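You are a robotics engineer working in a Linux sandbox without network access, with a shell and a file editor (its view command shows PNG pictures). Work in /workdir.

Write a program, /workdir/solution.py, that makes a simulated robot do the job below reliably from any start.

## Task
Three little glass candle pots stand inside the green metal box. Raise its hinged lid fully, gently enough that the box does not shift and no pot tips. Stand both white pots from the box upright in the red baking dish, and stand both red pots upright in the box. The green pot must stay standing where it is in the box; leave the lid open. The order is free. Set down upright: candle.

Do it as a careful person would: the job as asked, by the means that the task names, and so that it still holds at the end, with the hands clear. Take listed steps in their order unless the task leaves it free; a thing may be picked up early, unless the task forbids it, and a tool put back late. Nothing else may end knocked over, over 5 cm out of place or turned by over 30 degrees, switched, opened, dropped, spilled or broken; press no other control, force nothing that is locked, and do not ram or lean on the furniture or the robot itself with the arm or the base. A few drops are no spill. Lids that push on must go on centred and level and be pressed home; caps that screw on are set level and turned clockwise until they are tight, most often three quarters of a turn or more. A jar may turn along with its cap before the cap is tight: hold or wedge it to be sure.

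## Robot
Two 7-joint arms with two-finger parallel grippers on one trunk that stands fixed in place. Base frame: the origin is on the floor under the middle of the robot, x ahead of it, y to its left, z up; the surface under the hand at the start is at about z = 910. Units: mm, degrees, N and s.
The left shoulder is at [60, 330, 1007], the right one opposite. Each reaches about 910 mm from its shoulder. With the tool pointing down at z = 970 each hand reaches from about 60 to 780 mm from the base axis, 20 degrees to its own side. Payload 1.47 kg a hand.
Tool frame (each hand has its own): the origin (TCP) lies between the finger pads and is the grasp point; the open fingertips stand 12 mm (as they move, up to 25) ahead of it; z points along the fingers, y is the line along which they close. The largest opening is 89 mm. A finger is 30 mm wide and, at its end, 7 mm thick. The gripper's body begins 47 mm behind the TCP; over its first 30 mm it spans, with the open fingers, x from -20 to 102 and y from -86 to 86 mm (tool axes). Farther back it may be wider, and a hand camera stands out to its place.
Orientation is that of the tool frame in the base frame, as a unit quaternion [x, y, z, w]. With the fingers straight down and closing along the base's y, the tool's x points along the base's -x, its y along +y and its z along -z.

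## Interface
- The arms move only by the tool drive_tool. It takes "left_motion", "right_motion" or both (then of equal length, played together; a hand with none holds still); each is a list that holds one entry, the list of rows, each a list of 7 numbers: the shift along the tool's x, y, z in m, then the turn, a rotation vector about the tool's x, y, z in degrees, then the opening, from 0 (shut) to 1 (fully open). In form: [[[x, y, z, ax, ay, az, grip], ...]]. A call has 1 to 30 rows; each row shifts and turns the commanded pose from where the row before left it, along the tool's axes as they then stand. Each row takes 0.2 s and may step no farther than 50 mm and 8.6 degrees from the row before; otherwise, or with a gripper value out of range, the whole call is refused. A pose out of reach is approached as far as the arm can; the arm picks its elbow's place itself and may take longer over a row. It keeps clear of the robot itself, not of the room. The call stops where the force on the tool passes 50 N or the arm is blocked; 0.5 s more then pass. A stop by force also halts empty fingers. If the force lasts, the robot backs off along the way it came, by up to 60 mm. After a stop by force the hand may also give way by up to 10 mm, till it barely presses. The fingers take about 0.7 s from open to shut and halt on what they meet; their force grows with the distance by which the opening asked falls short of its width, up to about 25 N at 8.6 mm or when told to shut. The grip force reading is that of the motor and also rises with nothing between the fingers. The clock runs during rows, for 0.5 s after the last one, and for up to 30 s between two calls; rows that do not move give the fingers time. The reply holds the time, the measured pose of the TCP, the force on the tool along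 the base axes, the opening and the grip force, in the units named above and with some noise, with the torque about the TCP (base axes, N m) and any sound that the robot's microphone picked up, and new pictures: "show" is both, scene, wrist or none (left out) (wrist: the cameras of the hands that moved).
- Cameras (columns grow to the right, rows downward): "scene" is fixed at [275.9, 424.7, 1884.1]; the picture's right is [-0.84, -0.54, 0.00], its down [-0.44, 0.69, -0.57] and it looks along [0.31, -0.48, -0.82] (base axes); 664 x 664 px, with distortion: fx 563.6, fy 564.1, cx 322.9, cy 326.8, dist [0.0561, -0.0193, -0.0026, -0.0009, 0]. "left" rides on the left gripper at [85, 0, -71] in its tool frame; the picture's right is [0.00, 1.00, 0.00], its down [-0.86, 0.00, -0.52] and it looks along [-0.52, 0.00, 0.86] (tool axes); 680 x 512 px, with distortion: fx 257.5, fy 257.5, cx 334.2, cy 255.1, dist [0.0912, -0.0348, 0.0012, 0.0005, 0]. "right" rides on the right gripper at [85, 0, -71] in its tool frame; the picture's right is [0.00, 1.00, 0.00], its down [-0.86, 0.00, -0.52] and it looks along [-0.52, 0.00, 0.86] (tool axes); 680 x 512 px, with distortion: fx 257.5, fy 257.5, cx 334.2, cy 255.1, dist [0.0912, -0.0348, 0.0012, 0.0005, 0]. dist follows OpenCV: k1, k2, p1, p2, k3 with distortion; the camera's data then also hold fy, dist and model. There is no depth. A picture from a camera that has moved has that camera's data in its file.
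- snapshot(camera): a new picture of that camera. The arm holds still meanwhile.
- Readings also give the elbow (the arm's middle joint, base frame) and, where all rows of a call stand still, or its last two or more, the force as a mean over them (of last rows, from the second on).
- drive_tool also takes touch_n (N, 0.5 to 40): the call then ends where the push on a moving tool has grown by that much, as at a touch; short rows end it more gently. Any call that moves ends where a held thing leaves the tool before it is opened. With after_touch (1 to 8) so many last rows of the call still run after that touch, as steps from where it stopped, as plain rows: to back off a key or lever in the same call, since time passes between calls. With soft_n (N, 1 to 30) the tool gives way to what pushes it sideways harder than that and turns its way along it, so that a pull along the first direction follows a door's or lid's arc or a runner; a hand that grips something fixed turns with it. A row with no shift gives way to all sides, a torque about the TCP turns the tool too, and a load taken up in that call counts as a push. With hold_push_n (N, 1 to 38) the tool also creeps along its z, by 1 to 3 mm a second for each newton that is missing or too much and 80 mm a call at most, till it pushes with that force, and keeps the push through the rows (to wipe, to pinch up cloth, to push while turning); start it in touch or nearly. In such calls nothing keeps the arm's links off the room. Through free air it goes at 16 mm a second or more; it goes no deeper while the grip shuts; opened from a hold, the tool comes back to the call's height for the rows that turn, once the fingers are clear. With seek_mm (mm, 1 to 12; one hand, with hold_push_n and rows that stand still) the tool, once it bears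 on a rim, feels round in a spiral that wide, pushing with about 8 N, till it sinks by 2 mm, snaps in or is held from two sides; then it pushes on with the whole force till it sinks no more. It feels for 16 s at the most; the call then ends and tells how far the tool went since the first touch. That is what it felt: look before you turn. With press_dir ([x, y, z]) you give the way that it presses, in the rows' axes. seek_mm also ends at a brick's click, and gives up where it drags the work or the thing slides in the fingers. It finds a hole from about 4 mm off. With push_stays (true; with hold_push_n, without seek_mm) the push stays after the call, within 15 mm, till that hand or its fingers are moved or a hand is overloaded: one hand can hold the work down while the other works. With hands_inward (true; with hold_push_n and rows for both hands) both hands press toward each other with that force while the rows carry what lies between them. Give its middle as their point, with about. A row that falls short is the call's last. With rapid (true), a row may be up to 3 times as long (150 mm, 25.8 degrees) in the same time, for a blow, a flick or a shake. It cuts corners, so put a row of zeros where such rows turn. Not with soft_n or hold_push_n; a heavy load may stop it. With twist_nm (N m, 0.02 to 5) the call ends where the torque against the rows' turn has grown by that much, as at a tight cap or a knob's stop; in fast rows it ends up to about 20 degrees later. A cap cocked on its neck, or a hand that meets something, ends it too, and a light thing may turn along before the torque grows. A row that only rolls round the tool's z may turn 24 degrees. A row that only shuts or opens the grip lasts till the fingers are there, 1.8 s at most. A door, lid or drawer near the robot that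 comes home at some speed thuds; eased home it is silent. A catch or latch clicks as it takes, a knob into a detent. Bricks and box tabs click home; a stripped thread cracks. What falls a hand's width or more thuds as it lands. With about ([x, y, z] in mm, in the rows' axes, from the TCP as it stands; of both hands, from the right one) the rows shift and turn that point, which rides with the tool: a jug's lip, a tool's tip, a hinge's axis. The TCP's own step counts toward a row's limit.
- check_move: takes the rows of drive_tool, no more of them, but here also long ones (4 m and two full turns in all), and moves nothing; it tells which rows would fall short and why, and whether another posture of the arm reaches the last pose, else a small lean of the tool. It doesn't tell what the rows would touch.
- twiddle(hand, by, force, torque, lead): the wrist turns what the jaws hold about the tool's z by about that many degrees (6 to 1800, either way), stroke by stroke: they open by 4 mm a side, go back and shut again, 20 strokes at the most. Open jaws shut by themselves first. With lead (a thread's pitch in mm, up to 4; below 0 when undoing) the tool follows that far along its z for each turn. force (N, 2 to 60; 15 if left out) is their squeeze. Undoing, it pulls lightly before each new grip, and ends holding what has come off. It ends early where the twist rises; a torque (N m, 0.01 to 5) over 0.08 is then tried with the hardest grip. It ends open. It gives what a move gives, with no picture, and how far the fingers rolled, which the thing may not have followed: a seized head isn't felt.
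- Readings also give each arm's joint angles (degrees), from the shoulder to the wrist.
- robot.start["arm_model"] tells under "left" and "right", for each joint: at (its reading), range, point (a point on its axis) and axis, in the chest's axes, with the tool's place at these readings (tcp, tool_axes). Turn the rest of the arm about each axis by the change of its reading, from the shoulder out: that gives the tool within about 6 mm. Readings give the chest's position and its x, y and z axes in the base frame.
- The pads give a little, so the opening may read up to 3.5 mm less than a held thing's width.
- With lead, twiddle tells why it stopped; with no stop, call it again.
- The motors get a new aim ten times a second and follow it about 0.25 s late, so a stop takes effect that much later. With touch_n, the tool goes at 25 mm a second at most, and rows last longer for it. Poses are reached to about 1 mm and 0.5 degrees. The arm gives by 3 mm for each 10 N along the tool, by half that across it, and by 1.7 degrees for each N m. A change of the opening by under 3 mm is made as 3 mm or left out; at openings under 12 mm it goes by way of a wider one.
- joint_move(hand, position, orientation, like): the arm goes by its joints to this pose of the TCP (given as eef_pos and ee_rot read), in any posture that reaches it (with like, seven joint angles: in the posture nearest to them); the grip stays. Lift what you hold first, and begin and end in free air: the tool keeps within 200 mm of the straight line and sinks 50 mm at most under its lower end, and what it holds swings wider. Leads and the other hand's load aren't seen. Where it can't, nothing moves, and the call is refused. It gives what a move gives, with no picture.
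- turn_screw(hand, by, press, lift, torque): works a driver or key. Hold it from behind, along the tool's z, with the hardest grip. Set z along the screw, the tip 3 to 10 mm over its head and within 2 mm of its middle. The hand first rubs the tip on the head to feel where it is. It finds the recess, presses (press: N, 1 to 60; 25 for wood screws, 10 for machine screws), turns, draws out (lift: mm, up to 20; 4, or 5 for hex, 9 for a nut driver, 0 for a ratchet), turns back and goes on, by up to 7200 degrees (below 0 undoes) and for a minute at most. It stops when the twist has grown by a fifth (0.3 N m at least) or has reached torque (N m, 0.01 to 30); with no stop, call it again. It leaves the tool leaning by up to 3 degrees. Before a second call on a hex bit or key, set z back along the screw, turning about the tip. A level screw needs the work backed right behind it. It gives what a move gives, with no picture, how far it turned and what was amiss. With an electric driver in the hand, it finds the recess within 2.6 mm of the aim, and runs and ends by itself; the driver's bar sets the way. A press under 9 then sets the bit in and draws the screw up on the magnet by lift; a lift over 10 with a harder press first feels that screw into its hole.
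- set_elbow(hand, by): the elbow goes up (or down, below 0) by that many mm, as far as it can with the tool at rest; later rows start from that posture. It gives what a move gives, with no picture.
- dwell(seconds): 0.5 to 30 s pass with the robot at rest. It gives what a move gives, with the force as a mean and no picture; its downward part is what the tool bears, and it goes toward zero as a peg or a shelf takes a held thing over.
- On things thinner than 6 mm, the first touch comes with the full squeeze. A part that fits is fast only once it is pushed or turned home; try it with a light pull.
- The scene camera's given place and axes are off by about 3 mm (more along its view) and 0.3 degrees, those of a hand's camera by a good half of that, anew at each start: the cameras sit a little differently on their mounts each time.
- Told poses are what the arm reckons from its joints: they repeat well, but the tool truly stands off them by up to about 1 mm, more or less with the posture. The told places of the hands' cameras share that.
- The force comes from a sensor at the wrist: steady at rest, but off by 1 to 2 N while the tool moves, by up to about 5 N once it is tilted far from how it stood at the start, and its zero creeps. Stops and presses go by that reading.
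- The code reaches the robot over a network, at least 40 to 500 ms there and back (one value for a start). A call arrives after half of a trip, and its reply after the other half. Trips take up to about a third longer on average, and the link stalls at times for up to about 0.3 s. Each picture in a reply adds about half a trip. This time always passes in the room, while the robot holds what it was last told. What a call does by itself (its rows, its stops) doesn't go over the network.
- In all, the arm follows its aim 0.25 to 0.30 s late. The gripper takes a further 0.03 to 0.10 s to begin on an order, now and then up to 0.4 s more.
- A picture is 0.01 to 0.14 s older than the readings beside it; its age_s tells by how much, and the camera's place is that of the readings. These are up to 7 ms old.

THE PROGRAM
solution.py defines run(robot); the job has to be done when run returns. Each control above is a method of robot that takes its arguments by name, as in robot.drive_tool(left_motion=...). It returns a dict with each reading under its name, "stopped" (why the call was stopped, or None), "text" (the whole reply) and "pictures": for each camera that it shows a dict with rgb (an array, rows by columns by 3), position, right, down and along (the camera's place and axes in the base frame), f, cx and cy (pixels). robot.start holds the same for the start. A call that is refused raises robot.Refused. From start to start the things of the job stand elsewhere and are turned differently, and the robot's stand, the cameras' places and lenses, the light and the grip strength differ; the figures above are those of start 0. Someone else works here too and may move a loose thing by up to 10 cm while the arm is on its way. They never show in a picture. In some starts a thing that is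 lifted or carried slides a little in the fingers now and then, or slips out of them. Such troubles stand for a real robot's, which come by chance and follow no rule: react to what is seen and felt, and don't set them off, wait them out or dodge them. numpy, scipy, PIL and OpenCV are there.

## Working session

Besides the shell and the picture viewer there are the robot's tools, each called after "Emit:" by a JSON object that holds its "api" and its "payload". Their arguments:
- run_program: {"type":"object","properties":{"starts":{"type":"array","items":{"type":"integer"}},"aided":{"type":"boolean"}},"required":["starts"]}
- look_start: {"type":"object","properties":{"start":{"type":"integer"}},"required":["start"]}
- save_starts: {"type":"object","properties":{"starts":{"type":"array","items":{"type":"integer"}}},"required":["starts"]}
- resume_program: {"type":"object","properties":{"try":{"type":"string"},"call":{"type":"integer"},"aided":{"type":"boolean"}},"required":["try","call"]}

Start 0 reads:
time: 0.0
left_eef_pos: [289.5, 137.2, 1317.5]
left_ee_rot: [0.0, 1.0, -0.001, -0.001]
left_ft_force: [0.0, 0.0, 0.0]
left_moment: [0.0, 0.0, 0.0]
left_finger_gap: 88.8
left_gripper_force: 0.0
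left_joint angles: [37.6, -12.6, 1.6, 67.6, 0.6, 125.0, -140.5]
left_elbow: [49.1, 336.2, 1304.1]
right_eef_pos: [355.8, -163.4, 1247.4]
right_ee_rot: [0.0, 1.0, 0.0, 0.0]
right_ft_force: [0.0, 0.0, 0.0]
right_moment: [0.0, 0.0, 0.0]
right_finger_gap: 88.8
right_gripper_force: 0.1
right_joint angles: [70.6, -19.4, -28.5, 85.6, -9.8, 111.3, -140.0]
right_elbow: [66.0, -389.1, 1299.1]
chest position: [-0.1, -0.2, 1006.9]
chest axes: [[1.0, 0.0, 0.0], [0.0, 1.0, 0.0], [0.0, 0.0, 1.0]]
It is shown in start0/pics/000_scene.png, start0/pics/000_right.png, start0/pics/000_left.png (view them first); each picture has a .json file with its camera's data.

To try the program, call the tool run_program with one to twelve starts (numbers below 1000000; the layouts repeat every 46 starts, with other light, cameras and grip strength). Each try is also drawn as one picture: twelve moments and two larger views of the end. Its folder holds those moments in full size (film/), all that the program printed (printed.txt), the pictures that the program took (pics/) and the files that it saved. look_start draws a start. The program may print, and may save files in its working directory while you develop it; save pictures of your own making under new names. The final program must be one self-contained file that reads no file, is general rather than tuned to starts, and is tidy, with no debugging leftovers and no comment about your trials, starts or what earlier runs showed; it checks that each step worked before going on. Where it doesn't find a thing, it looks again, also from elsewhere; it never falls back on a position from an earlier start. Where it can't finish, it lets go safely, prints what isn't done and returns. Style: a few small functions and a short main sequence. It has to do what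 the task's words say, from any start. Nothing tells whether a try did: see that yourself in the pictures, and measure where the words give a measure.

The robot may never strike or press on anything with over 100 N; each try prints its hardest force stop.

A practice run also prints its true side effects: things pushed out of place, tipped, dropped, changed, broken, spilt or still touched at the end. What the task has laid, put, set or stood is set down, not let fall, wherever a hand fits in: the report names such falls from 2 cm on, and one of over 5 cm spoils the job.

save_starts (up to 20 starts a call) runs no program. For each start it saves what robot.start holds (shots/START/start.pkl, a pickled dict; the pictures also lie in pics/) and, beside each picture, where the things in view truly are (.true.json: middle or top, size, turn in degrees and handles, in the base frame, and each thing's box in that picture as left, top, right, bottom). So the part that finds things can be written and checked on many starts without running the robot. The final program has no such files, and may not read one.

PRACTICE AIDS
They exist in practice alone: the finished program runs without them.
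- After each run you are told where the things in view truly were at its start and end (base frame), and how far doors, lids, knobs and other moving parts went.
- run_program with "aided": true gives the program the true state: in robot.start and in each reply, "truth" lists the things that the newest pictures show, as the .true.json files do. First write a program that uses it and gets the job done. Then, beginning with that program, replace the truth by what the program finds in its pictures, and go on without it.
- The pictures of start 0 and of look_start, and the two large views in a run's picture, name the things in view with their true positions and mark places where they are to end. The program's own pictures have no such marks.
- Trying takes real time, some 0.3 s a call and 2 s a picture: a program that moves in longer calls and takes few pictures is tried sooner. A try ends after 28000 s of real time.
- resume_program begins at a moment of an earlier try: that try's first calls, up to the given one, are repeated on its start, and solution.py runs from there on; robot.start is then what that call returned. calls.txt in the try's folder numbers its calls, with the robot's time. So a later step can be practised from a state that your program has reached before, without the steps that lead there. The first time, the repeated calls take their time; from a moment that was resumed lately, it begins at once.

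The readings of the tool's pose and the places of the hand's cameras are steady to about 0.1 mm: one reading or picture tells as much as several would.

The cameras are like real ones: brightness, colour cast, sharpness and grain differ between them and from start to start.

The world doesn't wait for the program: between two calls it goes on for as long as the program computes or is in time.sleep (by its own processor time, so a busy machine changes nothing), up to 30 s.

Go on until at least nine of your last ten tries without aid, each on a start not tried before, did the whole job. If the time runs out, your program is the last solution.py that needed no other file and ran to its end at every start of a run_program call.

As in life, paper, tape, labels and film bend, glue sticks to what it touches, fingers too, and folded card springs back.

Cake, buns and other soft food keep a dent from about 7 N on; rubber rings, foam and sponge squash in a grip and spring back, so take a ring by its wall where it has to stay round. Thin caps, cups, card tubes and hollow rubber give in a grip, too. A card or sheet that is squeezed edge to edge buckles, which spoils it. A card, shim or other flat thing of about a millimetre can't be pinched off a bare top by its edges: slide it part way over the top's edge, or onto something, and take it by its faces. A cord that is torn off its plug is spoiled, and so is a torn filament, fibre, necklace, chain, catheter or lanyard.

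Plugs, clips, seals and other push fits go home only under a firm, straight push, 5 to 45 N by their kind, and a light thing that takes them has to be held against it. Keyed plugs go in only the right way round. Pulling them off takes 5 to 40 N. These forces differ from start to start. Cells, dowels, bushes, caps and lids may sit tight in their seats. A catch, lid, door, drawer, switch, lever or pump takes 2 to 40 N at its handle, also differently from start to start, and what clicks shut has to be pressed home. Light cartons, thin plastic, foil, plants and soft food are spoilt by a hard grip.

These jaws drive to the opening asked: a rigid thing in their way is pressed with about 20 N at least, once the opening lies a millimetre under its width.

```bash
cd /workdir; ls -laR . | head -50; cat start0/pics/*.json; nproc; free -g; python3 -c "import numpy, scipy, cv2, PIL; print(numpy.__version__, scipy.__version__, cv2.__version__, PIL.__version__)"; python3 --version
```

```text
.:
total 16
drwxr-xr-x  4 agent agent 4096 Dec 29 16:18 .
drwxr-xr-x 22 root  root  4096 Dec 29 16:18 ..
drwxr-xr-x  2 agent agent 4096 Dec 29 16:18 pics
drwxr-xr-x  3 agent agent 4096 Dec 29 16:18 start0

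./pics:
total 8
drwxr-xr-x 2 agent agent 4096 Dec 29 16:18 .
drwxr-xr-x 4 agent agent 4096 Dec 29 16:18 ..

./start0:
total 12
drwxr-xr-x 3 agent agent 4096 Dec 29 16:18 .
drwxr-xr-x 4 agent agent 4096 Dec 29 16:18 ..
drwxr-xr-x 2 agent agent 4096 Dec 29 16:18 pics

./start0/pics:
total 1664
drwxr-xr-x 2 agent agent   4096 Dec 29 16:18 .
drwxr-xr-x 3 agent agent   4096 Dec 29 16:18 ..
-rw-r--r-- 1 agent agent    272 Jan  1  1970 000_left.json
-rw-r--r-- 1 agent agent 463023 Jan  1  1970 000_left.png
-rw-r--r-- 1 agent agent    272 Jan  1  1970 000_right.json
-rw-r--r-- 1 agent agent 484968 Jan  1  1970 000_right.png
-rw-r--r-- 1 agent agent    277 Jan  1  1970 000_scene.json
-rw-r--r-- 1 agent agent 726286 Jan  1  1970 000_scene.png
{"position": [204.1, 137.8, 1388.8], "right": [0.0004, 1.0, -0.0011], "down": [0.8567, 0.0003, 0.5159], "along": [0.5159, -0.0012, -0.8566], "f": 257.5, "cx": 334.2, "cy": 255.1, "fy": 257.5, "dist": [0.0912, -0.0348, 0.0012, 0.0005, 0], "model": "radial", "age_s": 0.095}{"position": [270.4, -164.4, 1318.4], "right": [0.0008, 1.0, 0.0011], "down": [0.8564, -0.0012, 0.5163], "along": [0.5163, 0.0006, -0.8564], "f": 257.5, "cx": 334.2, "cy": 255.1, "fy": 257.5, "dist": [0.0912, -0.0348, 0.0012, 0.0005, 0], "model": "radial", "age_s": 0.097}{"position": [275.9, 424.7, 1884.1], "right": [-0.8441, -0.5362, 0.0], "down": [-0.4392, 0.6914, -0.5736], "along": [0.3075, -0.4842, -0.8191], "f": 563.6, "cx": 322.9, "cy": 326.8, "fy": 564.1, "dist": [0.0561, -0.0193, -0.0026, -0.0009, 0], "model": "radial", "age_s": 0.098}2
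               total        used        free      shared  buff/cache   available
Mem:               3           0           3           0           0           3
Swap:              0           0           0
2.3.5 1.16.1 4.12.0 12.3.0
Python 3.13.15
```

View /workdir/start0/pics/000_scene.png

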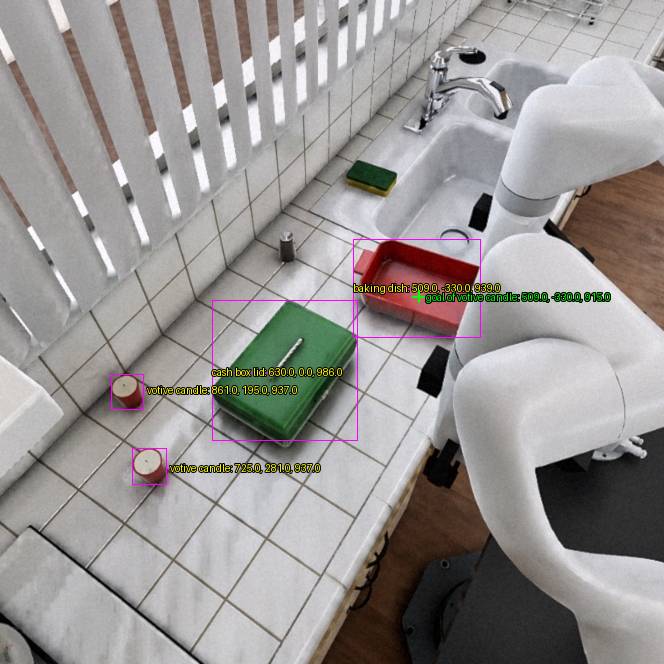

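View /workdir/start0/pics/000_right.png

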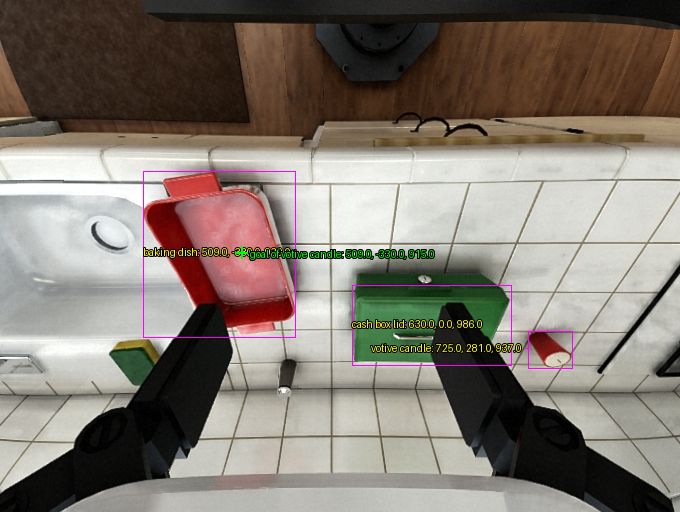

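View /workdir/start0/pics/000_left.png

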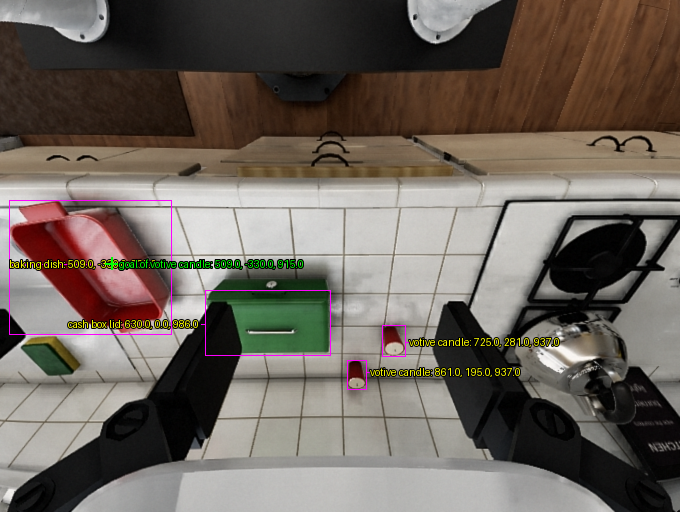

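Emit:
{"api": "save_starts", "payload": {"starts": [0,1,2,3,4,5,6,7,8,9,10,11,12,13,14,15,16,17,18,19]}}

```text
shots/0: start.pkl, pics/000_scene.true.json, pics/000_right.true.json, pics/000_left.true.json
shots/1: start.pkl, pics/000_scene.true.json, pics/000_right.true.json, pics/000_left.true.json
shots/2: start.pkl, pics/000_scene.true.json, pics/000_right.true.json, pics/000_left.true.json
shots/3: start.pkl, pics/000_scene.true.json, pics/000_right.true.json, pics/000_left.true.json
shots/4: start.pkl, pics/000_scene.true.json, pics/000_right.true.json, pics/000_left.true.json
shots/5: start.pkl, pics/000_scene.true.json, pics/000_right.true.json, pics/000_left.true.json
shots/6: start.pkl, pics/000_scene.true.json, pics/000_right.true.json, pics/000_left.true.json
shots/7: start.pkl, pics/000_scene.true.json, pics/000_right.true.json, pics/000_left.true.json
shots/8: start.pkl, pics/000_scene.true.json, pics/000_right.true.json, pics/000_left.true.json
shots/9: start.pkl, pics/000_scene.true.json, pics/000_right.true.json, pics/000_left.true.json
shots/10: start.pkl, pics/000_scene.true.json, pics/000_right.true.json, pics/000_left.true.json
shots/11: start.pkl, pics/000_scene.true.json, pics/000_right.true.json, pics/000_left.true.json
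shots/12: start.pkl, pics/000_scene.true.json, pics/000_right.true.json, pics/000_left.true.json
shots/13: start.pkl, pics/000_scene.true.json, pics/000_right.true.json, pics/000_left.true.json
shots/14: start.pkl, pics/000_scene.true.json, pics/000_right.true.json, pics/000_left.true.json
shots/15: start.pkl, pics/000_scene.true.json, pics/000_right.true.json, pics/000_left.true.json
shots/16: start.pkl, pics/000_scene.true.json, pics/000_right.true.json, pics/000_left.true.json
shots/17: start.pkl, pics/000_scene.true.json, pics/000_right.true.json, pics/000_left.true.json
shots/18: start.pkl, pics/000_scene.true.json, pics/000_right.true.json, pics/000_left.true.json
shots/19: start.pkl, pics/000_scene.true.json, pics/000_right.true.json, pics/000_left.true.json
```

Emit:
{"api": "look_start", "payload": {"start": 1}}

```text
time: 0.0
left_eef_pos: [312.5, 69.6, 1247.5]
left_ee_rot: [0.0, 1.0, 0.0, 0.0]
left_ft_force: [0.0, 0.0, 0.0]
left_moment: [0.0, 0.0, 0.0]
left_finger_gap: 88.7
left_gripper_force: 0.2
left_joint angles: [42.2, -11.9, 2.9, 81.9, 0.6, 109.9, -134.7]
left_elbow: [51.1, 334.0, 1304.9]
right_eef_pos: [324.2, -219.8, 1284.3]
right_ee_rot: [0.001, 1.0, -0.001, -0.001]
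right_ft_force: [0.0, 0.0, 0.0]
right_moment: [0.0, 0.0, 0.0]
right_finger_gap: 88.7
right_gripper_force: 0.3
right_joint angles: [79.0, -27.1, -30.7, 81.2, -15.8, 121.7, -137.3]
right_elbow: [68.0, -426.8, 1287.9]
chest position: [0.0, -0.1, 1006.9]
chest axes: [[1.0, 0.0, 0.0], [0.0, 1.0, 0.0], [0.0, 0.0, 1.0]]
pictures: runs/002_start1/pics/000_scene.png, runs/002_start1/pics/000_right.png, runs/002_start1/pics/000_left.png
```

```bash
cd /workdir; ls -R shots/0; cat shots/0/pics/*.true.json; python3 -c "
import pickle
s=pickle.load(open('shots/0/start.pkl','rb'))
for k,v in s.items():
    if k=='pictures':
        for c,p in v.items(): print(c,{a:(b if a!='rgb' else b.shape) for a,b in p.items()})
    else: print(k,repr(v))
"
```

```text
shots/0:
pics
start.pkl

shots/0/pics:
000_left.json
000_left.png
000_left.true.json
000_right.json
000_right.png
000_right.true.json
000_scene.json
000_scene.png
000_scene.true.json
{"time_s": 0.0, "things": [{"name": "cash box lid", "centre": [630.0, 0.0, 986.0], "handles": [[545.0, 0.0, 970.0]], "moves": "turns", "axis": [0.0, 1.0, 0.0], "pivot": [718.0, 0.0, 964.0], "now": -0.0, "shut_open": [0.0, 105.0], "box": [205, 290, 330, 355]}, {"name": "dish", "top": [509.0, -330.0, 915.0], "size": [224.0, 144.0], "yaw": -171.0}, {"name": "votive candle", "centre": [861.0, 195.0, 937.0], "size": [50.0, 50.0, 55.0], "yaw": 151.0, "tilt": 0, "foot_top_z": [910.0, 965.0], "box": [347, 360, 366, 389]}, {"name": "votive candle", "centre": [725.0, 281.0, 937.0], "size": [50.0, 50.0, 55.0], "yaw": 115.0, "tilt": 0, "foot_top_z": [910.0, 965.0], "box": [382, 325, 405, 356]}, {"name": "baking dish", "centre": [509.0, -330.0, 939.0], "size": [300.0, 170.0, 58.0], "yaw": -171.0, "tilt": 0, "foot_top_z": [910.0, 968.0], "box": [9, 200, 171, 334]}]}{"time_s":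 0.0, "things": [{"name": "cash box lid", "centre": [630.0, 0.0, 986.0], "handles": [[545.0, 0.0, 970.0]], "moves": "turns", "axis": [0.0, 1.0, 0.0], "pivot": [718.0, 0.0, 964.0], "now": -0.0, "shut_open": [0.0, 105.0], "box": [352, 285, 511, 365]}, {"name": "dish", "top": [509.0, -330.0, 915.0], "size": [224.0, 144.0], "yaw": -171.0}, {"name": "votive candle", "centre": [861.0, 195.0, 937.0], "size": [50.0, 50.0, 55.0], "yaw": 151.0, "tilt": 0, "foot_top_z": [910.0, 965.0]}, {"name": "votive candle", "centre": [725.0, 281.0, 937.0], "size": [50.0, 50.0, 55.0], "yaw": 115.0, "tilt": 0, "foot_top_z": [910.0, 965.0], "box": [528, 331, 572, 368]}, {"name": "baking dish", "centre": [509.0, -330.0, 939.0], "size": [300.0, 170.0, 58.0], "yaw": -171.0, "tilt": 0, "foot_top_z": [910.0, 968.0], "box": [143, 171, 295, 337]}]}{"time_s": 0.0, "things": [{"name": "cash box lid", "centre": [630.0, 0.0, 986.0], "handles": [[545.0, 0.0, 970.0]], "moves": "turns", "axis": [0.0, 1.0, 0.0], "pivot": [718.0, 0.0, 964.0], "now": -0.0, "shut_open": [0.0, 105.0], "box": [212, 300, 357, 440]}, {"name": "dish", "top": [509.0, -330.0, 915.0], "size": [224.0, 144.0], "yaw": -171.0}, {"name": "votive candle", "centre": [861.0, 195.0, 937.0], "size": [50.0, 50.0, 55.0], "yaw": 151.0, "tilt": 0, "foot_top_z": [910.0, 965.0], "box": [111, 374, 143, 409]}, {"name": "votive candle", "centre": [725.0, 281.0, 937.0], "size": [50.0, 50.0, 55.0], "yaw": 115.0, "tilt": 0, "foot_top_z": [910.0, 965.0], "box": [132, 448, 166, 484]}, {"name": "baking dish", "centre": [509.0, -330.0, 939.0], "size": [300.0, 170.0, 58.0], "yaw": -171.0, "tilt": 0, "foot_top_z": [910.0, 968.0], "box": [353, 239, 480, 337]}]}stopped None
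text 'time: 0.0\nleft_eef_pos: [289.5, 137.2, 1317.5]\nleft_ee_rot: [0.0, 1.0, -0.001, -0.001]\nleft_ft_force: [0.0, 0.0, 0.0]\nleft_moment: [0.0, 0.0, 0.0]\nleft_finger_gap: 88.8\nleft_gripper_force: 0.0\nleft_joint angles: [37.6, -12.6, 1.6, 67.6, 0.6, 125.0, -140.5]\nleft_elbow: [49.1, 336.2, 1304.1]\nright_eef_pos: [355.8, -163.4, 1247.4]\nright_ee_rot: [0.0, 1.0, 0.0, 0.0]\nright_ft_force: [0.0, 0.0, 0.0]\nright_moment: [0.0, 0.0, 0.0]\nright_finger_gap: 88.8\nright_gripper_force: 0.1\nright_joint angles: [70.6, -19.4, -28.5, 85.6, -9.8, 111.3, -140.0]\nright_elbow: [66.0, -389.1, 1299.1]\nchest position: [-0.1, -0.2, 1006.9]\nchest axes: [[1.0, 0.0, 0.0], [0.0, 1.0, 0.0], [0.0, 0.0, 1.0]]'
time 0.0
left_eef_pos [289.5, 137.2, 1317.5]
left_ee_rot [0.0, 1.0, -0.001, -0.001]
left_ft_force [0.0, 0.0, 0.0]
left_moment [0.0, 0.0, 0.0]
left_finger_gap 88.8
left_gripper_force 0.0
left_joint angles [37.6, -12.6, 1.6, 67.6, 0.6, 125.0, -140.5]
left_elbow [49.1, 336.2, 1304.1]
right_eef_pos [355.8, -163.4, 1247.4]
right_ee_rot [0.0, 1.0, 0.0, 0.0]
right_ft_force [0.0, 0.0, 0.0]
right_moment [0.0, 0.0, 0.0]
right_finger_gap 88.8
right_gripper_force 0.1
right_joint angles [70.6, -19.4, -28.5, 85.6, -9.8, 111.3, -140.0]
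right_elbow [66.0, -389.1, 1299.1]
chest position [-0.1, -0.2, 1006.9]
chest axes [[1.0, 0.0, 0.0], [0.0, 1.0, 0.0], [0.0, 0.0, 1.0]]
scene {'position': array([ 275.9,  424.7, 1884.1]), 'right': array([-0.8441, -0.5362,  0.    ]), 'down': array([-0.4392,  0.6914, -0.5736]), 'along': array([ 0.3075, -0.4842, -0.8191]), 'f': 563.6, 'cx': 322.9, 'cy': 326.8, 'fy': 564.1, 'dist': array([ 0.0561, -0.0193, -0.0026, -0.0009,  0.    ]), 'model': 'radial', 'age_s': 0.098, 'rgb': (664, 664, 3)}
right {'position': array([ 270.4, -164.4, 1318.4]), 'right': array([8.0e-04, 1.0e+00, 1.1e-03]), 'down': array([ 0.8564, -0.0012,  0.5163]), 'along': array([ 5.163e-01,  6.000e-04, -8.564e-01]), 'f': 257.5, 'cx': 334.2, 'cy': 255.1, 'fy': 257.5, 'dist': array([ 0.0912, -0.0348,  0.0012,  0.0005,  0.    ]), 'model': 'radial', 'age_s': 0.097, 'rgb': (512, 680, 3)}
left {'position': array([ 204.1,  137.8, 1388.8]), 'right': array([ 4.0e-04,  1.0e+00, -1.1e-03]), 'down': array([8.567e-01, 3.000e-04, 5.159e-01]), 'along': array([ 0.5159, -0.0012, -0.8566]), 'f': 257.5, 'cx': 334.2, 'cy': 255.1, 'fy': 257.5, 'dist': array([ 0.0912, -0.0348,  0.0012,  0.0005,  0.    ]), 'model': 'radial', 'age_s': 0.095, 'rgb': (512, 680, 3)}
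arm_model {'left': {'at': [37.59, -12.58, 1.65, 67.57, 0.58, 124.99, -140.47], 'range': [[-175.0, 175.0], [-116.0, 118.0], [-175.0, 175.0], [-3.0, 181.0], [-175.0, 175.0], [-95.0, 178.0], [-175.0, 175.0]], 'point': [[60.0, 330.0, 0.0], [60.0, 330.0, 0.0], [9.5, 368.9, 286.0], [49.1, 336.5, 297.4], [231.1, 186.0, 557.3], [231.1, 186.0, 557.3], [289.6, 137.5, 460.3]], 'axis': [[0.0, 0.0, -1.0], [0.61, 0.7924, 0.0], [0.1725, -0.1328, -0.976], [0.632, 0.775, 0.0063], [-0.6325, 0.5205, -0.5736], [0.6365, 0.7713, -0.0021], [0.0012, 0.0017, 1.0]], 'slides': [False, False, False, False, False, False, False], 'tcp': [289.4, 137.2, 310.6], 'tool_axes': [[-1.0, 0.0, 0.0012], [0.0, 1.0, -0.0017], [-0.0012, -0.0017, -1.0]]}, 'right': {'at': [70.61, -19.44, -28.49, 85.62, -9.77, 111.34, -140.05], 'range': [[-175.0, 175.0], [-116.0, 118.0], [-175.0, 175.0], [-3.0, 181.0], [-175.0, 175.0], [-95.0, 178.0], [-175.0, 175.0]], 'point': [[60.0, -330.0, 0.0], [60.0, -330.0, 0.0], [27.6, -422.0, 276.3], [65.7, -389.2, 291.7], [297.6, -212.5, 487.3], [297.6, -212.5, 487.3], [355.8, -163.7, 390.3]], 'axis': [[0.0, 0.0, 1.0], [-0.9433, 0.3319, 0.0], [-0.1105, -0.3139, 0.943], [-0.6798, 0.716, 0.1587], [0.7145, 0.5977, 0.3637], [-0.6419, 0.7668, 0.0006], [-0.0006, 0.0003, -1.0]], 'slides': [False, False, False, False, False, False, False], 'tcp': [355.7, -163.6, 240.5], 'tool_axes': [[-1.0, 0.0004, 0.0006], [0.0004, 1.0, 0.0003], [-0.0006, 0.0003, -1.0]]}}
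```

Emit:
{"api": "save_starts", "payload": {"starts": [20,21,22,23,24,25,26,27,28,29,30,31,32,33,34,35,36,37,38,39]}}

```text
shots/20: start.pkl, pics/000_scene.true.json, pics/000_right.true.json, pics/000_left.true.json
shots/21: start.pkl, pics/000_scene.true.json, pics/000_right.true.json, pics/000_left.true.json
shots/22: start.pkl, pics/000_scene.true.json, pics/000_right.true.json, pics/000_left.true.json
shots/23: start.pkl, pics/000_scene.true.json, pics/000_right.true.json, pics/000_left.true.json
shots/24: start.pkl, pics/000_scene.true.json, pics/000_right.true.json, pics/000_left.true.json
shots/25: start.pkl, pics/000_scene.true.json, pics/000_right.true.json, pics/000_left.true.json
shots/26: start.pkl, pics/000_scene.true.json, pics/000_right.true.json, pics/000_left.true.json
shots/27: start.pkl, pics/000_scene.true.json, pics/000_right.true.json, pics/000_left.true.json
shots/28: start.pkl, pics/000_scene.true.json, pics/000_right.true.json, pics/000_left.true.json
shots/29: start.pkl, pics/000_scene.true.json, pics/000_right.true.json, pics/000_left.true.json
shots/30: start.pkl, pics/000_scene.true.json, pics/000_right.true.json, pics/000_left.true.json
shots/31: start.pkl, pics/000_scene.true.json, pics/000_right.true.json, pics/000_left.true.json
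shots/32: start.pkl, pics/000_scene.true.json, pics/000_right.true.json, pics/000_left.true.json
shots/33: start.pkl, pics/000_scene.true.json, pics/000_right.true.json, pics/000_left.true.json
shots/34: start.pkl, pics/000_scene.true.json, pics/000_right.true.json, pics/000_left.true.json
shots/35: start.pkl, pics/000_scene.true.json, pics/000_right.true.json, pics/000_left.true.json
shots/36: start.pkl, pics/000_scene.true.json, pics/000_right.true.json, pics/000_left.true.json
shots/37: start.pkl, pics/000_scene.true.json, pics/000_right.true.json, pics/000_left.true.json
shots/38: start.pkl, pics/000_scene.true.json, pics/000_right.true.json, pics/000_left.true.json
shots/39: start.pkl, pics/000_scene.true.json, pics/000_right.true.json, pics/000_left.true.json
```

View /workdir/runs/002_start1/pics/000_scene.png

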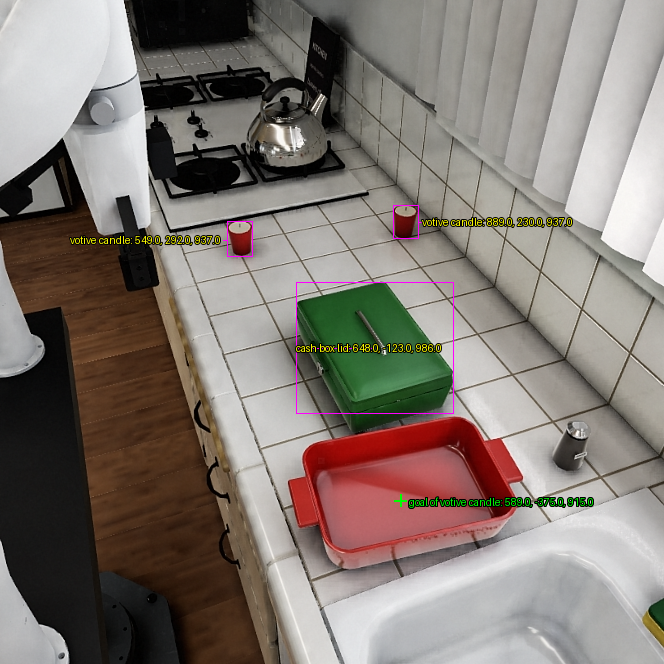

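```bash
cd /workdir; cat > lay.py <<'E'
import json,pickle,glob,numpy as np
for s in range(40):
    st=pickle.load(open(f'shots/{s}/start.pkl','rb'))
    th={}
    for c in ['scene','left','right']:
        for t in json.load(open(f'shots/{s}/pics/000_{c}.true.json'))['things']:
            th[(t['name'],tuple(t.get('centre',t.get('top'))))]=t
    o=f'{s:2d} '
    for (n,c),t in sorted(th.items()):
        if n=='cash box lid': o+=f"lid {[int(v) for v in c]} yaw {np.degrees(np.arctan2(-t['axis'][0],t['axis'][1])):.0f} {t['shut_open']} "
        elif n=='baking dish': o+=f"dish {[int(v) for v in c]} {t['yaw']:.0f} "
        elif n=='dish': pass
        else: o+=f"{n[:3]} {[int(v) for v in c]} "
    print(o, 'cam',st['pictures']['scene']['position'].round())
E
python3 lay.py
python3 -c "
from PIL import Image
for k in range(2):
    M=Image.new('RGB',(5*400,4*400))
    for i in range(20):
        M.paste(Image.open(f'shots/{k*20+i}/pics/000_scene.png').resize((400,400)),((i%5)*400,(i//5)*400))
    M.save(f'pics/mont{k}.png')
"
```

```text
 0 dish [509, -330, 939] -171 lid [630, 0, 986] yaw -0 [0.0, 105.0] vot [725, 281, 937] vot [861, 195, 937]  cam [ 276.  425. 1884.]
 1 lid [648, -123, 986] yaw -0 [0.0, 105.0] vot [549, 292, 937] vot [889, 230, 937]  cam [ 309. -811. 1660.]
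 2 dish [542, -316, 939] 157 cas [604, 0, 936] lid [602, 0, 986] yaw -0 [0.0, 105.0] vot [588, 374, 937] vot [787, 146, 937]  cam [ 283. -741. 1693.]
 3 dish [500, -284, 939] 0 cas [550, -14, 936] lid [548, -14, 986] yaw -0 [0.0, 105.0] vot [425, 192, 937] vot [768, 331, 937]  cam [ 191.  681. 1756.]
 4 lid [698, 0, 986] yaw -0 [0.0, 105.0] vot [533, 338, 937] vot [912, 210, 937]  cam [ 324. -588. 1848.]
 5 dish [506, -363, 939] 2 cas [550, -133, 936] lid [548, -133, 986] yaw -0 [0.0, 105.0] vot [373, 181, 937] vot [751, 289, 937]  cam [ 490. -702. 1898.]
 6 cas [613, -50, 936] lid [611, -50, 986] yaw -0 [0.0, 105.0] vot [624, 327, 937] vot [719, 325, 937]  cam [ 573. -661. 1906.]
 7 dish [407, -212, 939] 175 cas [585, 50, 936] lid [583, 50, 986] yaw -0 [0.0, 105.0] vot [391, 222, 937] vot [747, 438, 937]  cam [  -38. -1218.  2171.]
 8 lid [583, -50, 986] yaw -0 [0.0, 105.0] vot [690, 183, 937] vot [693, 286, 937]  cam [   88. -1343.  2214.]
 9 dish [550, -332, 939] 0 cas [600, -62, 936] lid [598, -62, 986] yaw -0 [0.0, 105.0] vot [476, 280, 937] vot [711, 230, 937]  cam [ 186.  590. 1697.]
10 dish [530, -285, 939] -176 cas [546, 0, 936] lid [544, 0, 986] yaw -0 [0.0, 105.0] vot [460, 339, 937] vot [625, 378, 937]  cam [ 708. -663. 1724.]
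11 lid [648, 53, 986] yaw -0 [0.0, 105.0] vot [423, 274, 937] vot [783, 157, 937]  cam [ 452. -626. 1872.]
12 cas [600, -46, 936] lid [598, -46, 986] yaw -0 [0.0, 105.0] vot [439, 384, 937] vot [801, 125, 937]  cam [ 735. -580. 1856.]
13 cas [600, 18, 936] lid [598, 18, 986] yaw -0 [0.0, 105.0] vot [386, 294, 937] vot [656, 310, 937]  cam [ 347.  675. 1780.]
14 lid [746, 50, 986] yaw -0 [0.0, 105.0] vot [602, 125, 937] vot [809, 392, 937]  cam [ 400. -617. 1827.]
15 dish [472, -198, 939] 176 lid [598, 80, 986] yaw -0 [0.0, 105.0] vot [664, 260, 937] vot [787, 268, 937]  cam [ 102. -539. 1732.]
16 dish [591, -161, 939] 39 lid [648, 167, 986] yaw -0 [0.0, 105.0] vot [440, 382, 937] vot [535, 387, 937]  cam [ 664. -402. 1866.]
17 dish [444, -242, 939] -85 lid [653, 0, 986] yaw -0 [0.0, 105.0] vot [454, 300, 937] vot [507, 145, 937]  cam [ 723. -721. 2132.]
18 dish [544, -229, 939] -50 cas [550, 178, 936] lid [548, 178, 986] yaw -0 [0.0, 105.0] vot [658, 414, 937] vot [777, 384, 937]  cam [-425. 1065. 2149.]
19 cas [550, 51, 936] lid [548, 51, 986] yaw -0 [0.0, 105.0] vot [359, 164, 937] vot [807, 320, 937]  cam [  84. -778. 1785.]
20 dish [510, -86, 939] 86 lid [700, 50, 986] yaw -0 [0.0, 105.0] vot [703, 267, 937] vot [757, 433, 937]  cam [ 430. -819. 1775.]
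21 dish [473, -246, 939] 3 cas [509, 0, 936] lid [507, 0, 986] yaw -0 [0.0, 105.0] vot [449, 196, 937] vot [655, 317, 937]  cam [ 746. -566. 1784.]
22 dish [565, -325, 939] 167 lid [598, -72, 986] yaw -0 [0.0, 105.0] vot [545, 371, 937] vot [688, 268, 937]  cam [ 243. -776. 1607.]
23 dish [485, -270, 939] 0 cas [535, 0, 936] lid [533, 0, 986] yaw -0 [0.0, 105.0] vot [489, 232, 937] vot [642, 170, 937]  cam [ 189.  629. 2105.]
24 dish [473, -286, 939] 165 cas [566, 0, 936] lid [564, 0, 986] yaw -0 [0.0, 105.0] vot [414, 12, 937] vot [778, 161, 937]  cam [ 349.  599. 1736.]
25 dish [555, -335, 939] 6 lid [648, -74, 986] yaw -0 [0.0, 105.0] vot [468, 384, 937] vot [494, 74, 937]  cam [ 442. -607. 1859.]
26 dish [569, -288, 939] -55 cas [600, 35, 936] lid [598, 35, 986] yaw -0 [0.0, 105.0] vot [378, 234, 937] vot [774, 236, 937]  cam [ 355.  651. 1783.]
27 dish [537, -179, 939] 162 cas [550, 152, 936] lid [548, 152, 986] yaw -0 [0.0, 105.0] vot [335, 415, 937] vot [557, 396, 937]  cam [ 114.  961. 1994.]
28 dish [585, -316, 939] -28 cas [600, 8, 936] lid [598, 8, 986] yaw -0 [0.0, 105.0] vot [411, 175, 937] vot [773, 324, 937]  cam [ 334.  689. 1807.]
29 dish [482, -261, 939] 0 cas [550, -18, 936] lid [548, -18, 986] yaw -0 [0.0, 105.0] vot [580, 417, 937] vot [636, 338, 937]  cam [ 289. -490. 1868.]
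30 dish [492, -370, 939] 115 cas [550, -32, 936] lid [548, -32, 986] yaw -0 [0.0, 105.0] vot [336, 202, 937] vot [699, 106, 937]  cam [  113. -1079.  1960.]
31 cas [600, -47, 936] lid [598, -47, 986] yaw -0 [0.0, 105.0] vot [390, 57, 937] vot [573, 224, 937]  cam [ 727. -597. 1757.]
32 lid [598, -30, 986] yaw -0 [0.0, 105.0] vot [538, 427, 937] vot [828, 334, 937]  cam [ 352. -457. 1923.]
33 cas [600, 20, 936] lid [598, 20, 986] yaw -0 [0.0, 105.0] vot [438, 248, 937] vot [513, 232, 937]  cam [ 328.  517. 1791.]
34 dish [487, -240, 939] 176 cas [559, 0, 936] lid [557, 0, 986] yaw -0 [0.0, 105.0] vot [638, 207, 937] vot [741, 331, 937]  cam [ 726. -796. 2099.]
35 lid [648, -74, 986] yaw -0 [0.0, 105.0] vot [429, 220, 937] vot [911, 193, 937]  cam [ 641. -706. 1878.]
36 lid [631, -50, 986] yaw -0 [0.0, 105.0] vot [420, 112, 937] vot [599, 277, 937]  cam [  303. -1043.  1978.]
37 dish [479, -141, 939] -36 lid [598, 160, 986] yaw -0 [0.0, 105.0] vot [510, 336, 937] vot [659, 383, 937]  cam [ 543. -494. 1840.]
38 dish [471, -326, 939] 14 cas [600, 72, 936] lid [598, 72, 986] yaw -0 [0.0, 105.0] vot [455, 118, 937] vot [740, 270, 937]  cam [ 201.  631. 1733.]
39 lid [624, -50, 986] yaw -0 [0.0, 105.0] vot [556, 337, 937] vot [789, 246, 937]  cam [  356. -1052.  1951.]
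```

View /workdir/pics/mont0.png

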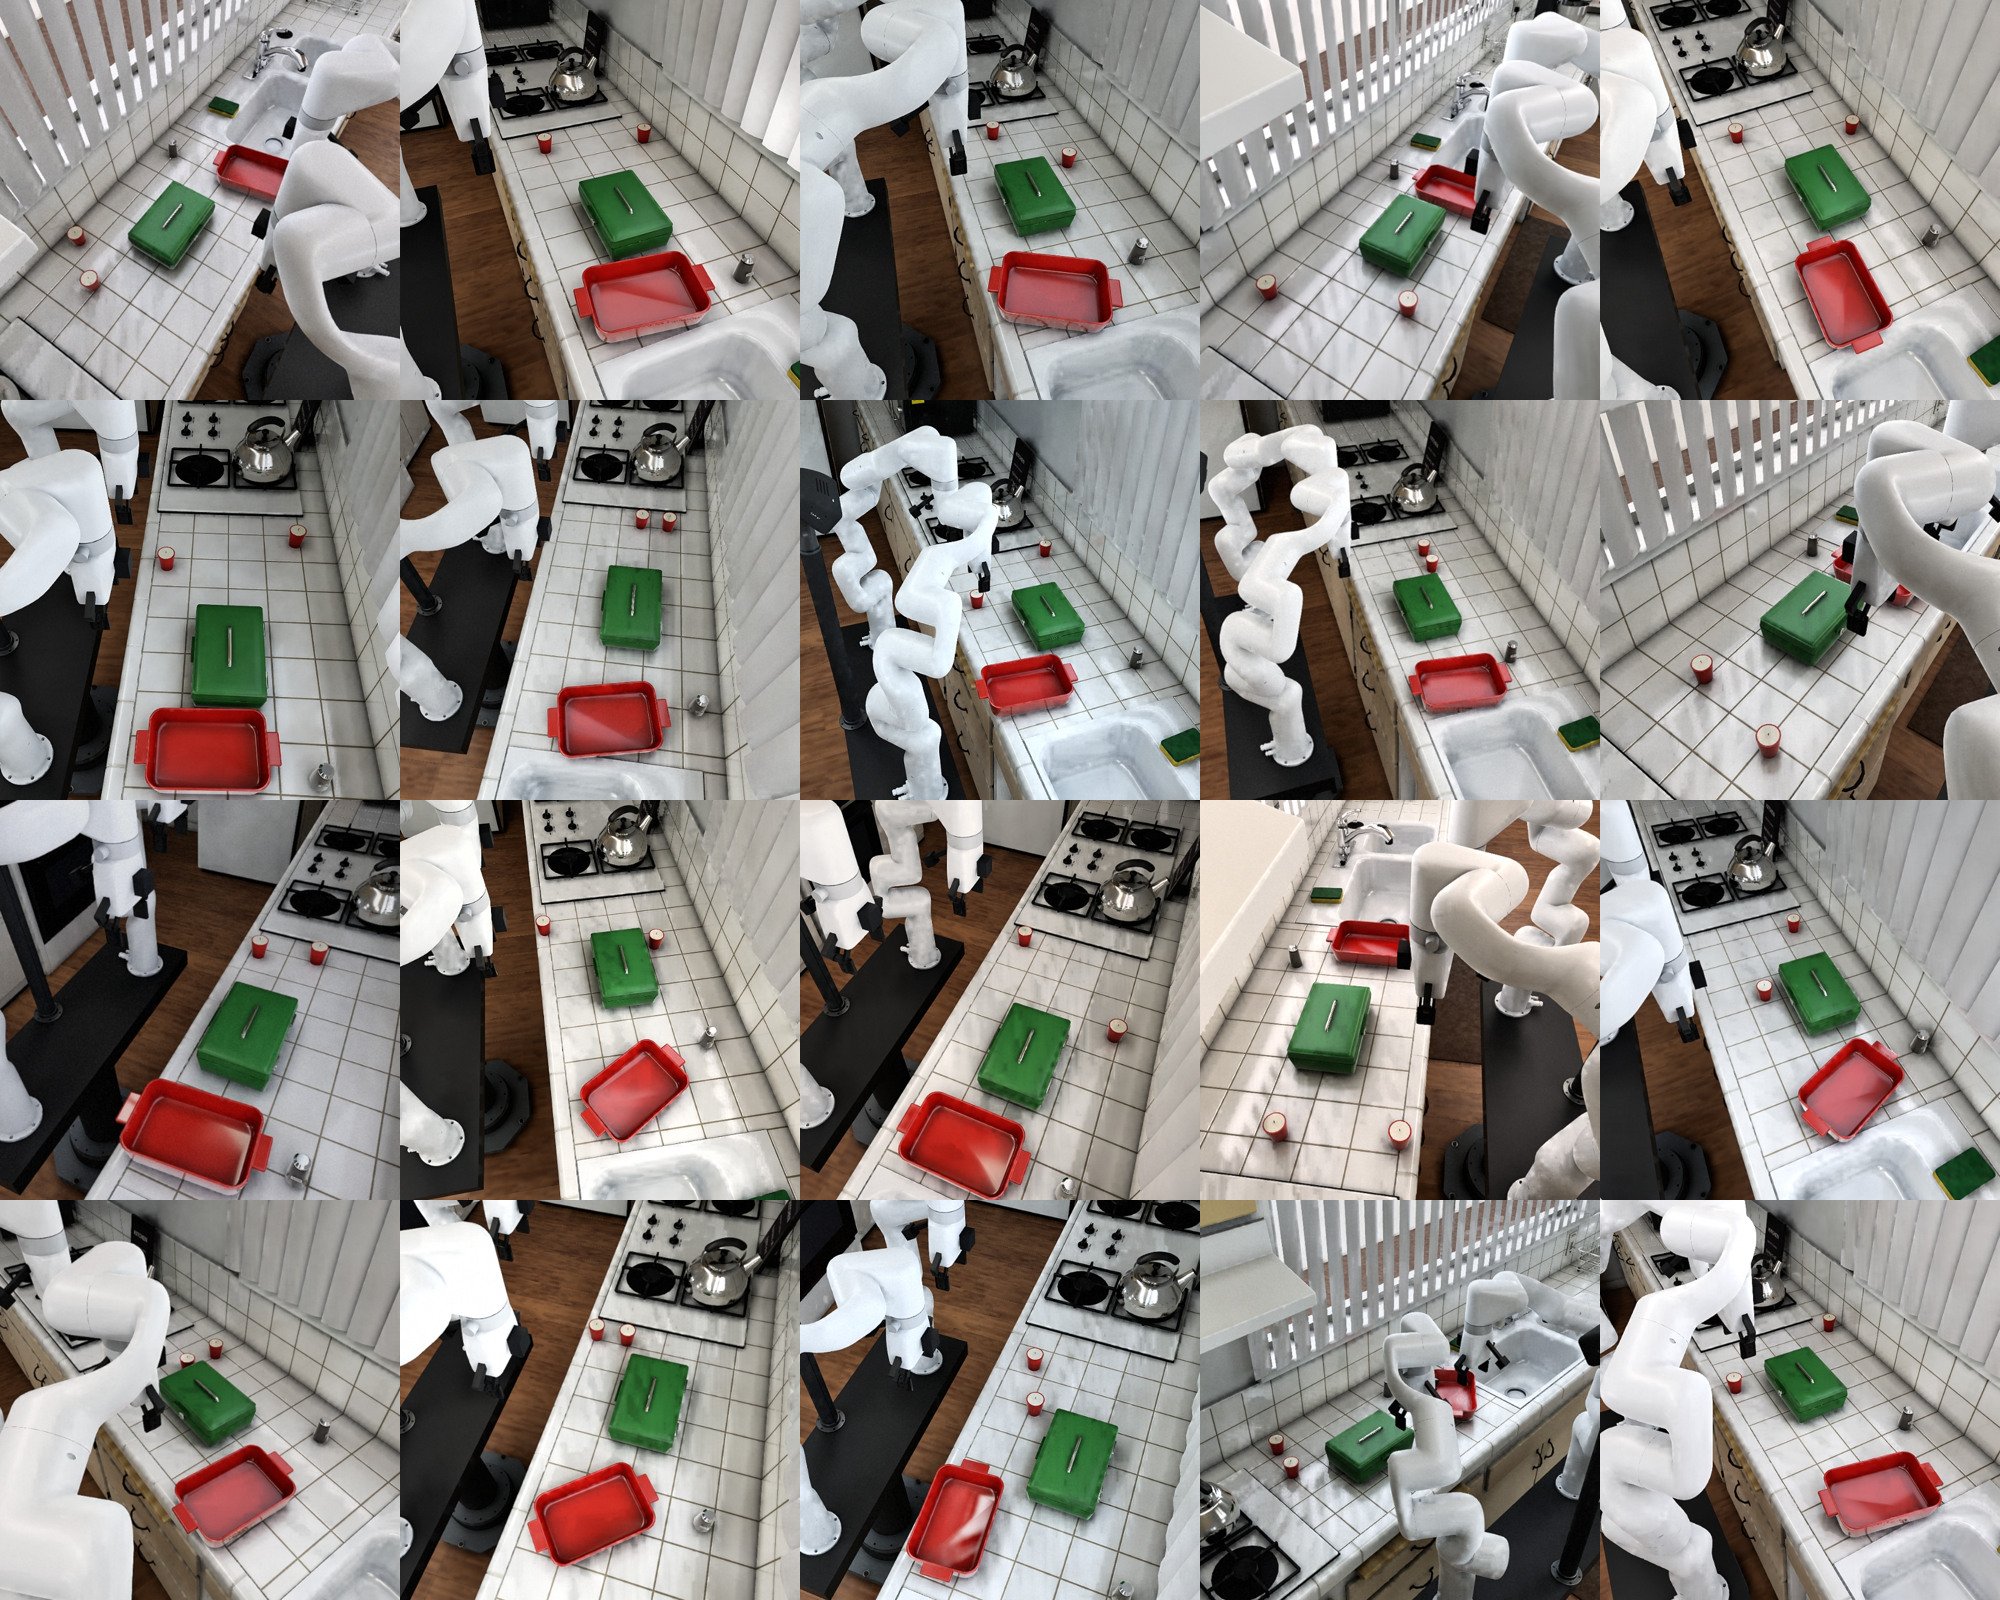

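```bash
cd /workdir; cat shots/2/pics/000_scene.true.json; echo; cat shots/1/pics/000_scene.true.json; echo;  cat shots/10/pics/000_left.true.json; echo
python3 -c "
from PIL import Image
import json
M=Image.new('RGB',(3*660,2*660))
for i,(s,c) in enumerate([(1,'scene'),(10,'scene'),(9,'scene'),(5,'scene'),(21,'left'),(21,'right')]):
    t=[t for t in json.load(open(f'shots/{s}/pics/000_{c}.true.json'))['things'] if t['name']=='cash box lid'][0]
    b=t['box']; cx=(b[0]+b[2])//2; cy=(b[1]+b[3])//2
    M.paste(Image.open(f'shots/{s}/pics/000_{c}.png').crop((cx-110,cy-110,cx+110,cy+110)).resize((660,660),Image.LANCZOS),((i%3)*660,(i//3)*660))
M.save('pics/box.png')
"
```

```text
{"time_s": 0.0, "things": [{"name": "cash box lid", "centre": [602.0, 0.0, 986.0], "handles": [[517.0, 0.0, 970.0]], "moves": "turns", "axis": [0.0, 1.0, 0.0], "pivot": [690.0, 0.0, 964.0], "now": -0.0, "shut_open": [0.0, 105.0], "box": [322, 259, 459, 376]}, {"name": "dish", "top": [542.0, -316.0, 915.0], "size": [224.0, 144.0], "yaw": 157.0}, {"name": "votive candle", "centre": [787.0, 146.0, 937.0], "size": [50.0, 50.0, 55.0], "yaw": -14.0, "tilt": 0, "foot_top_z": [910.0, 965.0], "box": [434, 244, 460, 279]}, {"name": "votive candle", "centre": [588.0, 374.0, 937.0], "size": [50.0, 50.0, 55.0], "yaw": -13.0, "tilt": 0, "foot_top_z": [910.0, 965.0], "box": [309, 201, 331, 233]}, {"name": "baking dish", "centre": [542.0, -316.0, 939.0], "size": [300.0, 170.0, 58.0], "yaw": 157.0, "tilt": 0, "foot_top_z": [910.0, 968.0], "box": [311, 417, 537, 552]}, {"name": "cash box", "centre": [604.0, 0.0, 936.0], "size": [250.0, 168.0, 53.0], "yaw": -90.0, "tilt": 0, "foot_top_z": [910.0, 963.0], "box": [322, 286, 458, 394]}]}
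{"time_s": 0.0, "things": [{"name": "cash box lid", "centre": [648.0, -123.0, 986.0], "handles": [[563.0, -123.0, 970.0]], "moves": "turns", "axis": [0.0, 1.0, 0.0], "pivot": [736.0, -123.0, 964.0], "now": -0.0, "shut_open": [0.0, 105.0], "box": [296, 282, 453, 413]}, {"name": "dish", "top": [589.0, -375.0, 915.0], "size": [224.0, 144.0], "yaw": -7.0}, {"name": "votive candle", "centre": [889.0, 230.0, 937.0], "size": [50.0, 50.0, 55.0], "yaw": 26.0, "tilt": 0, "foot_top_z": [910.0, 965.0], "box": [393, 205, 418, 238]}, {"name": "votive candle", "centre": [549.0, 292.0, 937.0], "size": [50.0, 50.0, 55.0], "yaw": 12.0, "tilt": 0, "foot_top_z": [910.0, 965.0], "box": [227, 221, 252, 256]}]}
{"time_s": 0.0, "things": [{"name": "cash box lid", "centre": [544.0, 0.0, 986.0], "handles": [[459.0, 0.0, 970.0]], "moves": "turns", "axis": [0.0, 1.0, 0.0], "pivot": [632.0, 0.0, 964.0], "now": -0.0, "shut_open": [0.0, 105.0], "box": [177, 262, 319, 336]}, {"name": "dish", "top": [530.0, -285.0, 915.0], "size": [224.0, 144.0], "yaw": -176.0}, {"name": "votive candle", "centre": [460.0, 339.0, 937.0], "size": [50.0, 50.0, 55.0], "yaw": 148.0, "tilt": 0, "foot_top_z": [910.0, 965.0], "box": [412, 239, 444, 274]}, {"name": "votive candle", "centre": [625.0, 378.0, 937.0], "size": [50.0, 50.0, 55.0], "yaw": 106.0, "tilt": 0, "foot_top_z": [910.0, 965.0], "box": [418, 302, 442, 334]}, {"name": "cash box", "centre": [546.0, 0.0, 936.0], "size": [250.0, 168.0, 53.0], "yaw": -90.0, "tilt": 0, "foot_top_z": [910.0, 963.0], "box": [184, 251, 319, 306]}, {"name": "baking dish", "centre": [530.0, -285.0, 939.0], "size": [300.0, 170.0, 58.0], "yaw": -176.0, "tilt": 0, "foot_top_z": [910.0, 968.0], "box": [27, 220, 179, 347]}]}
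```

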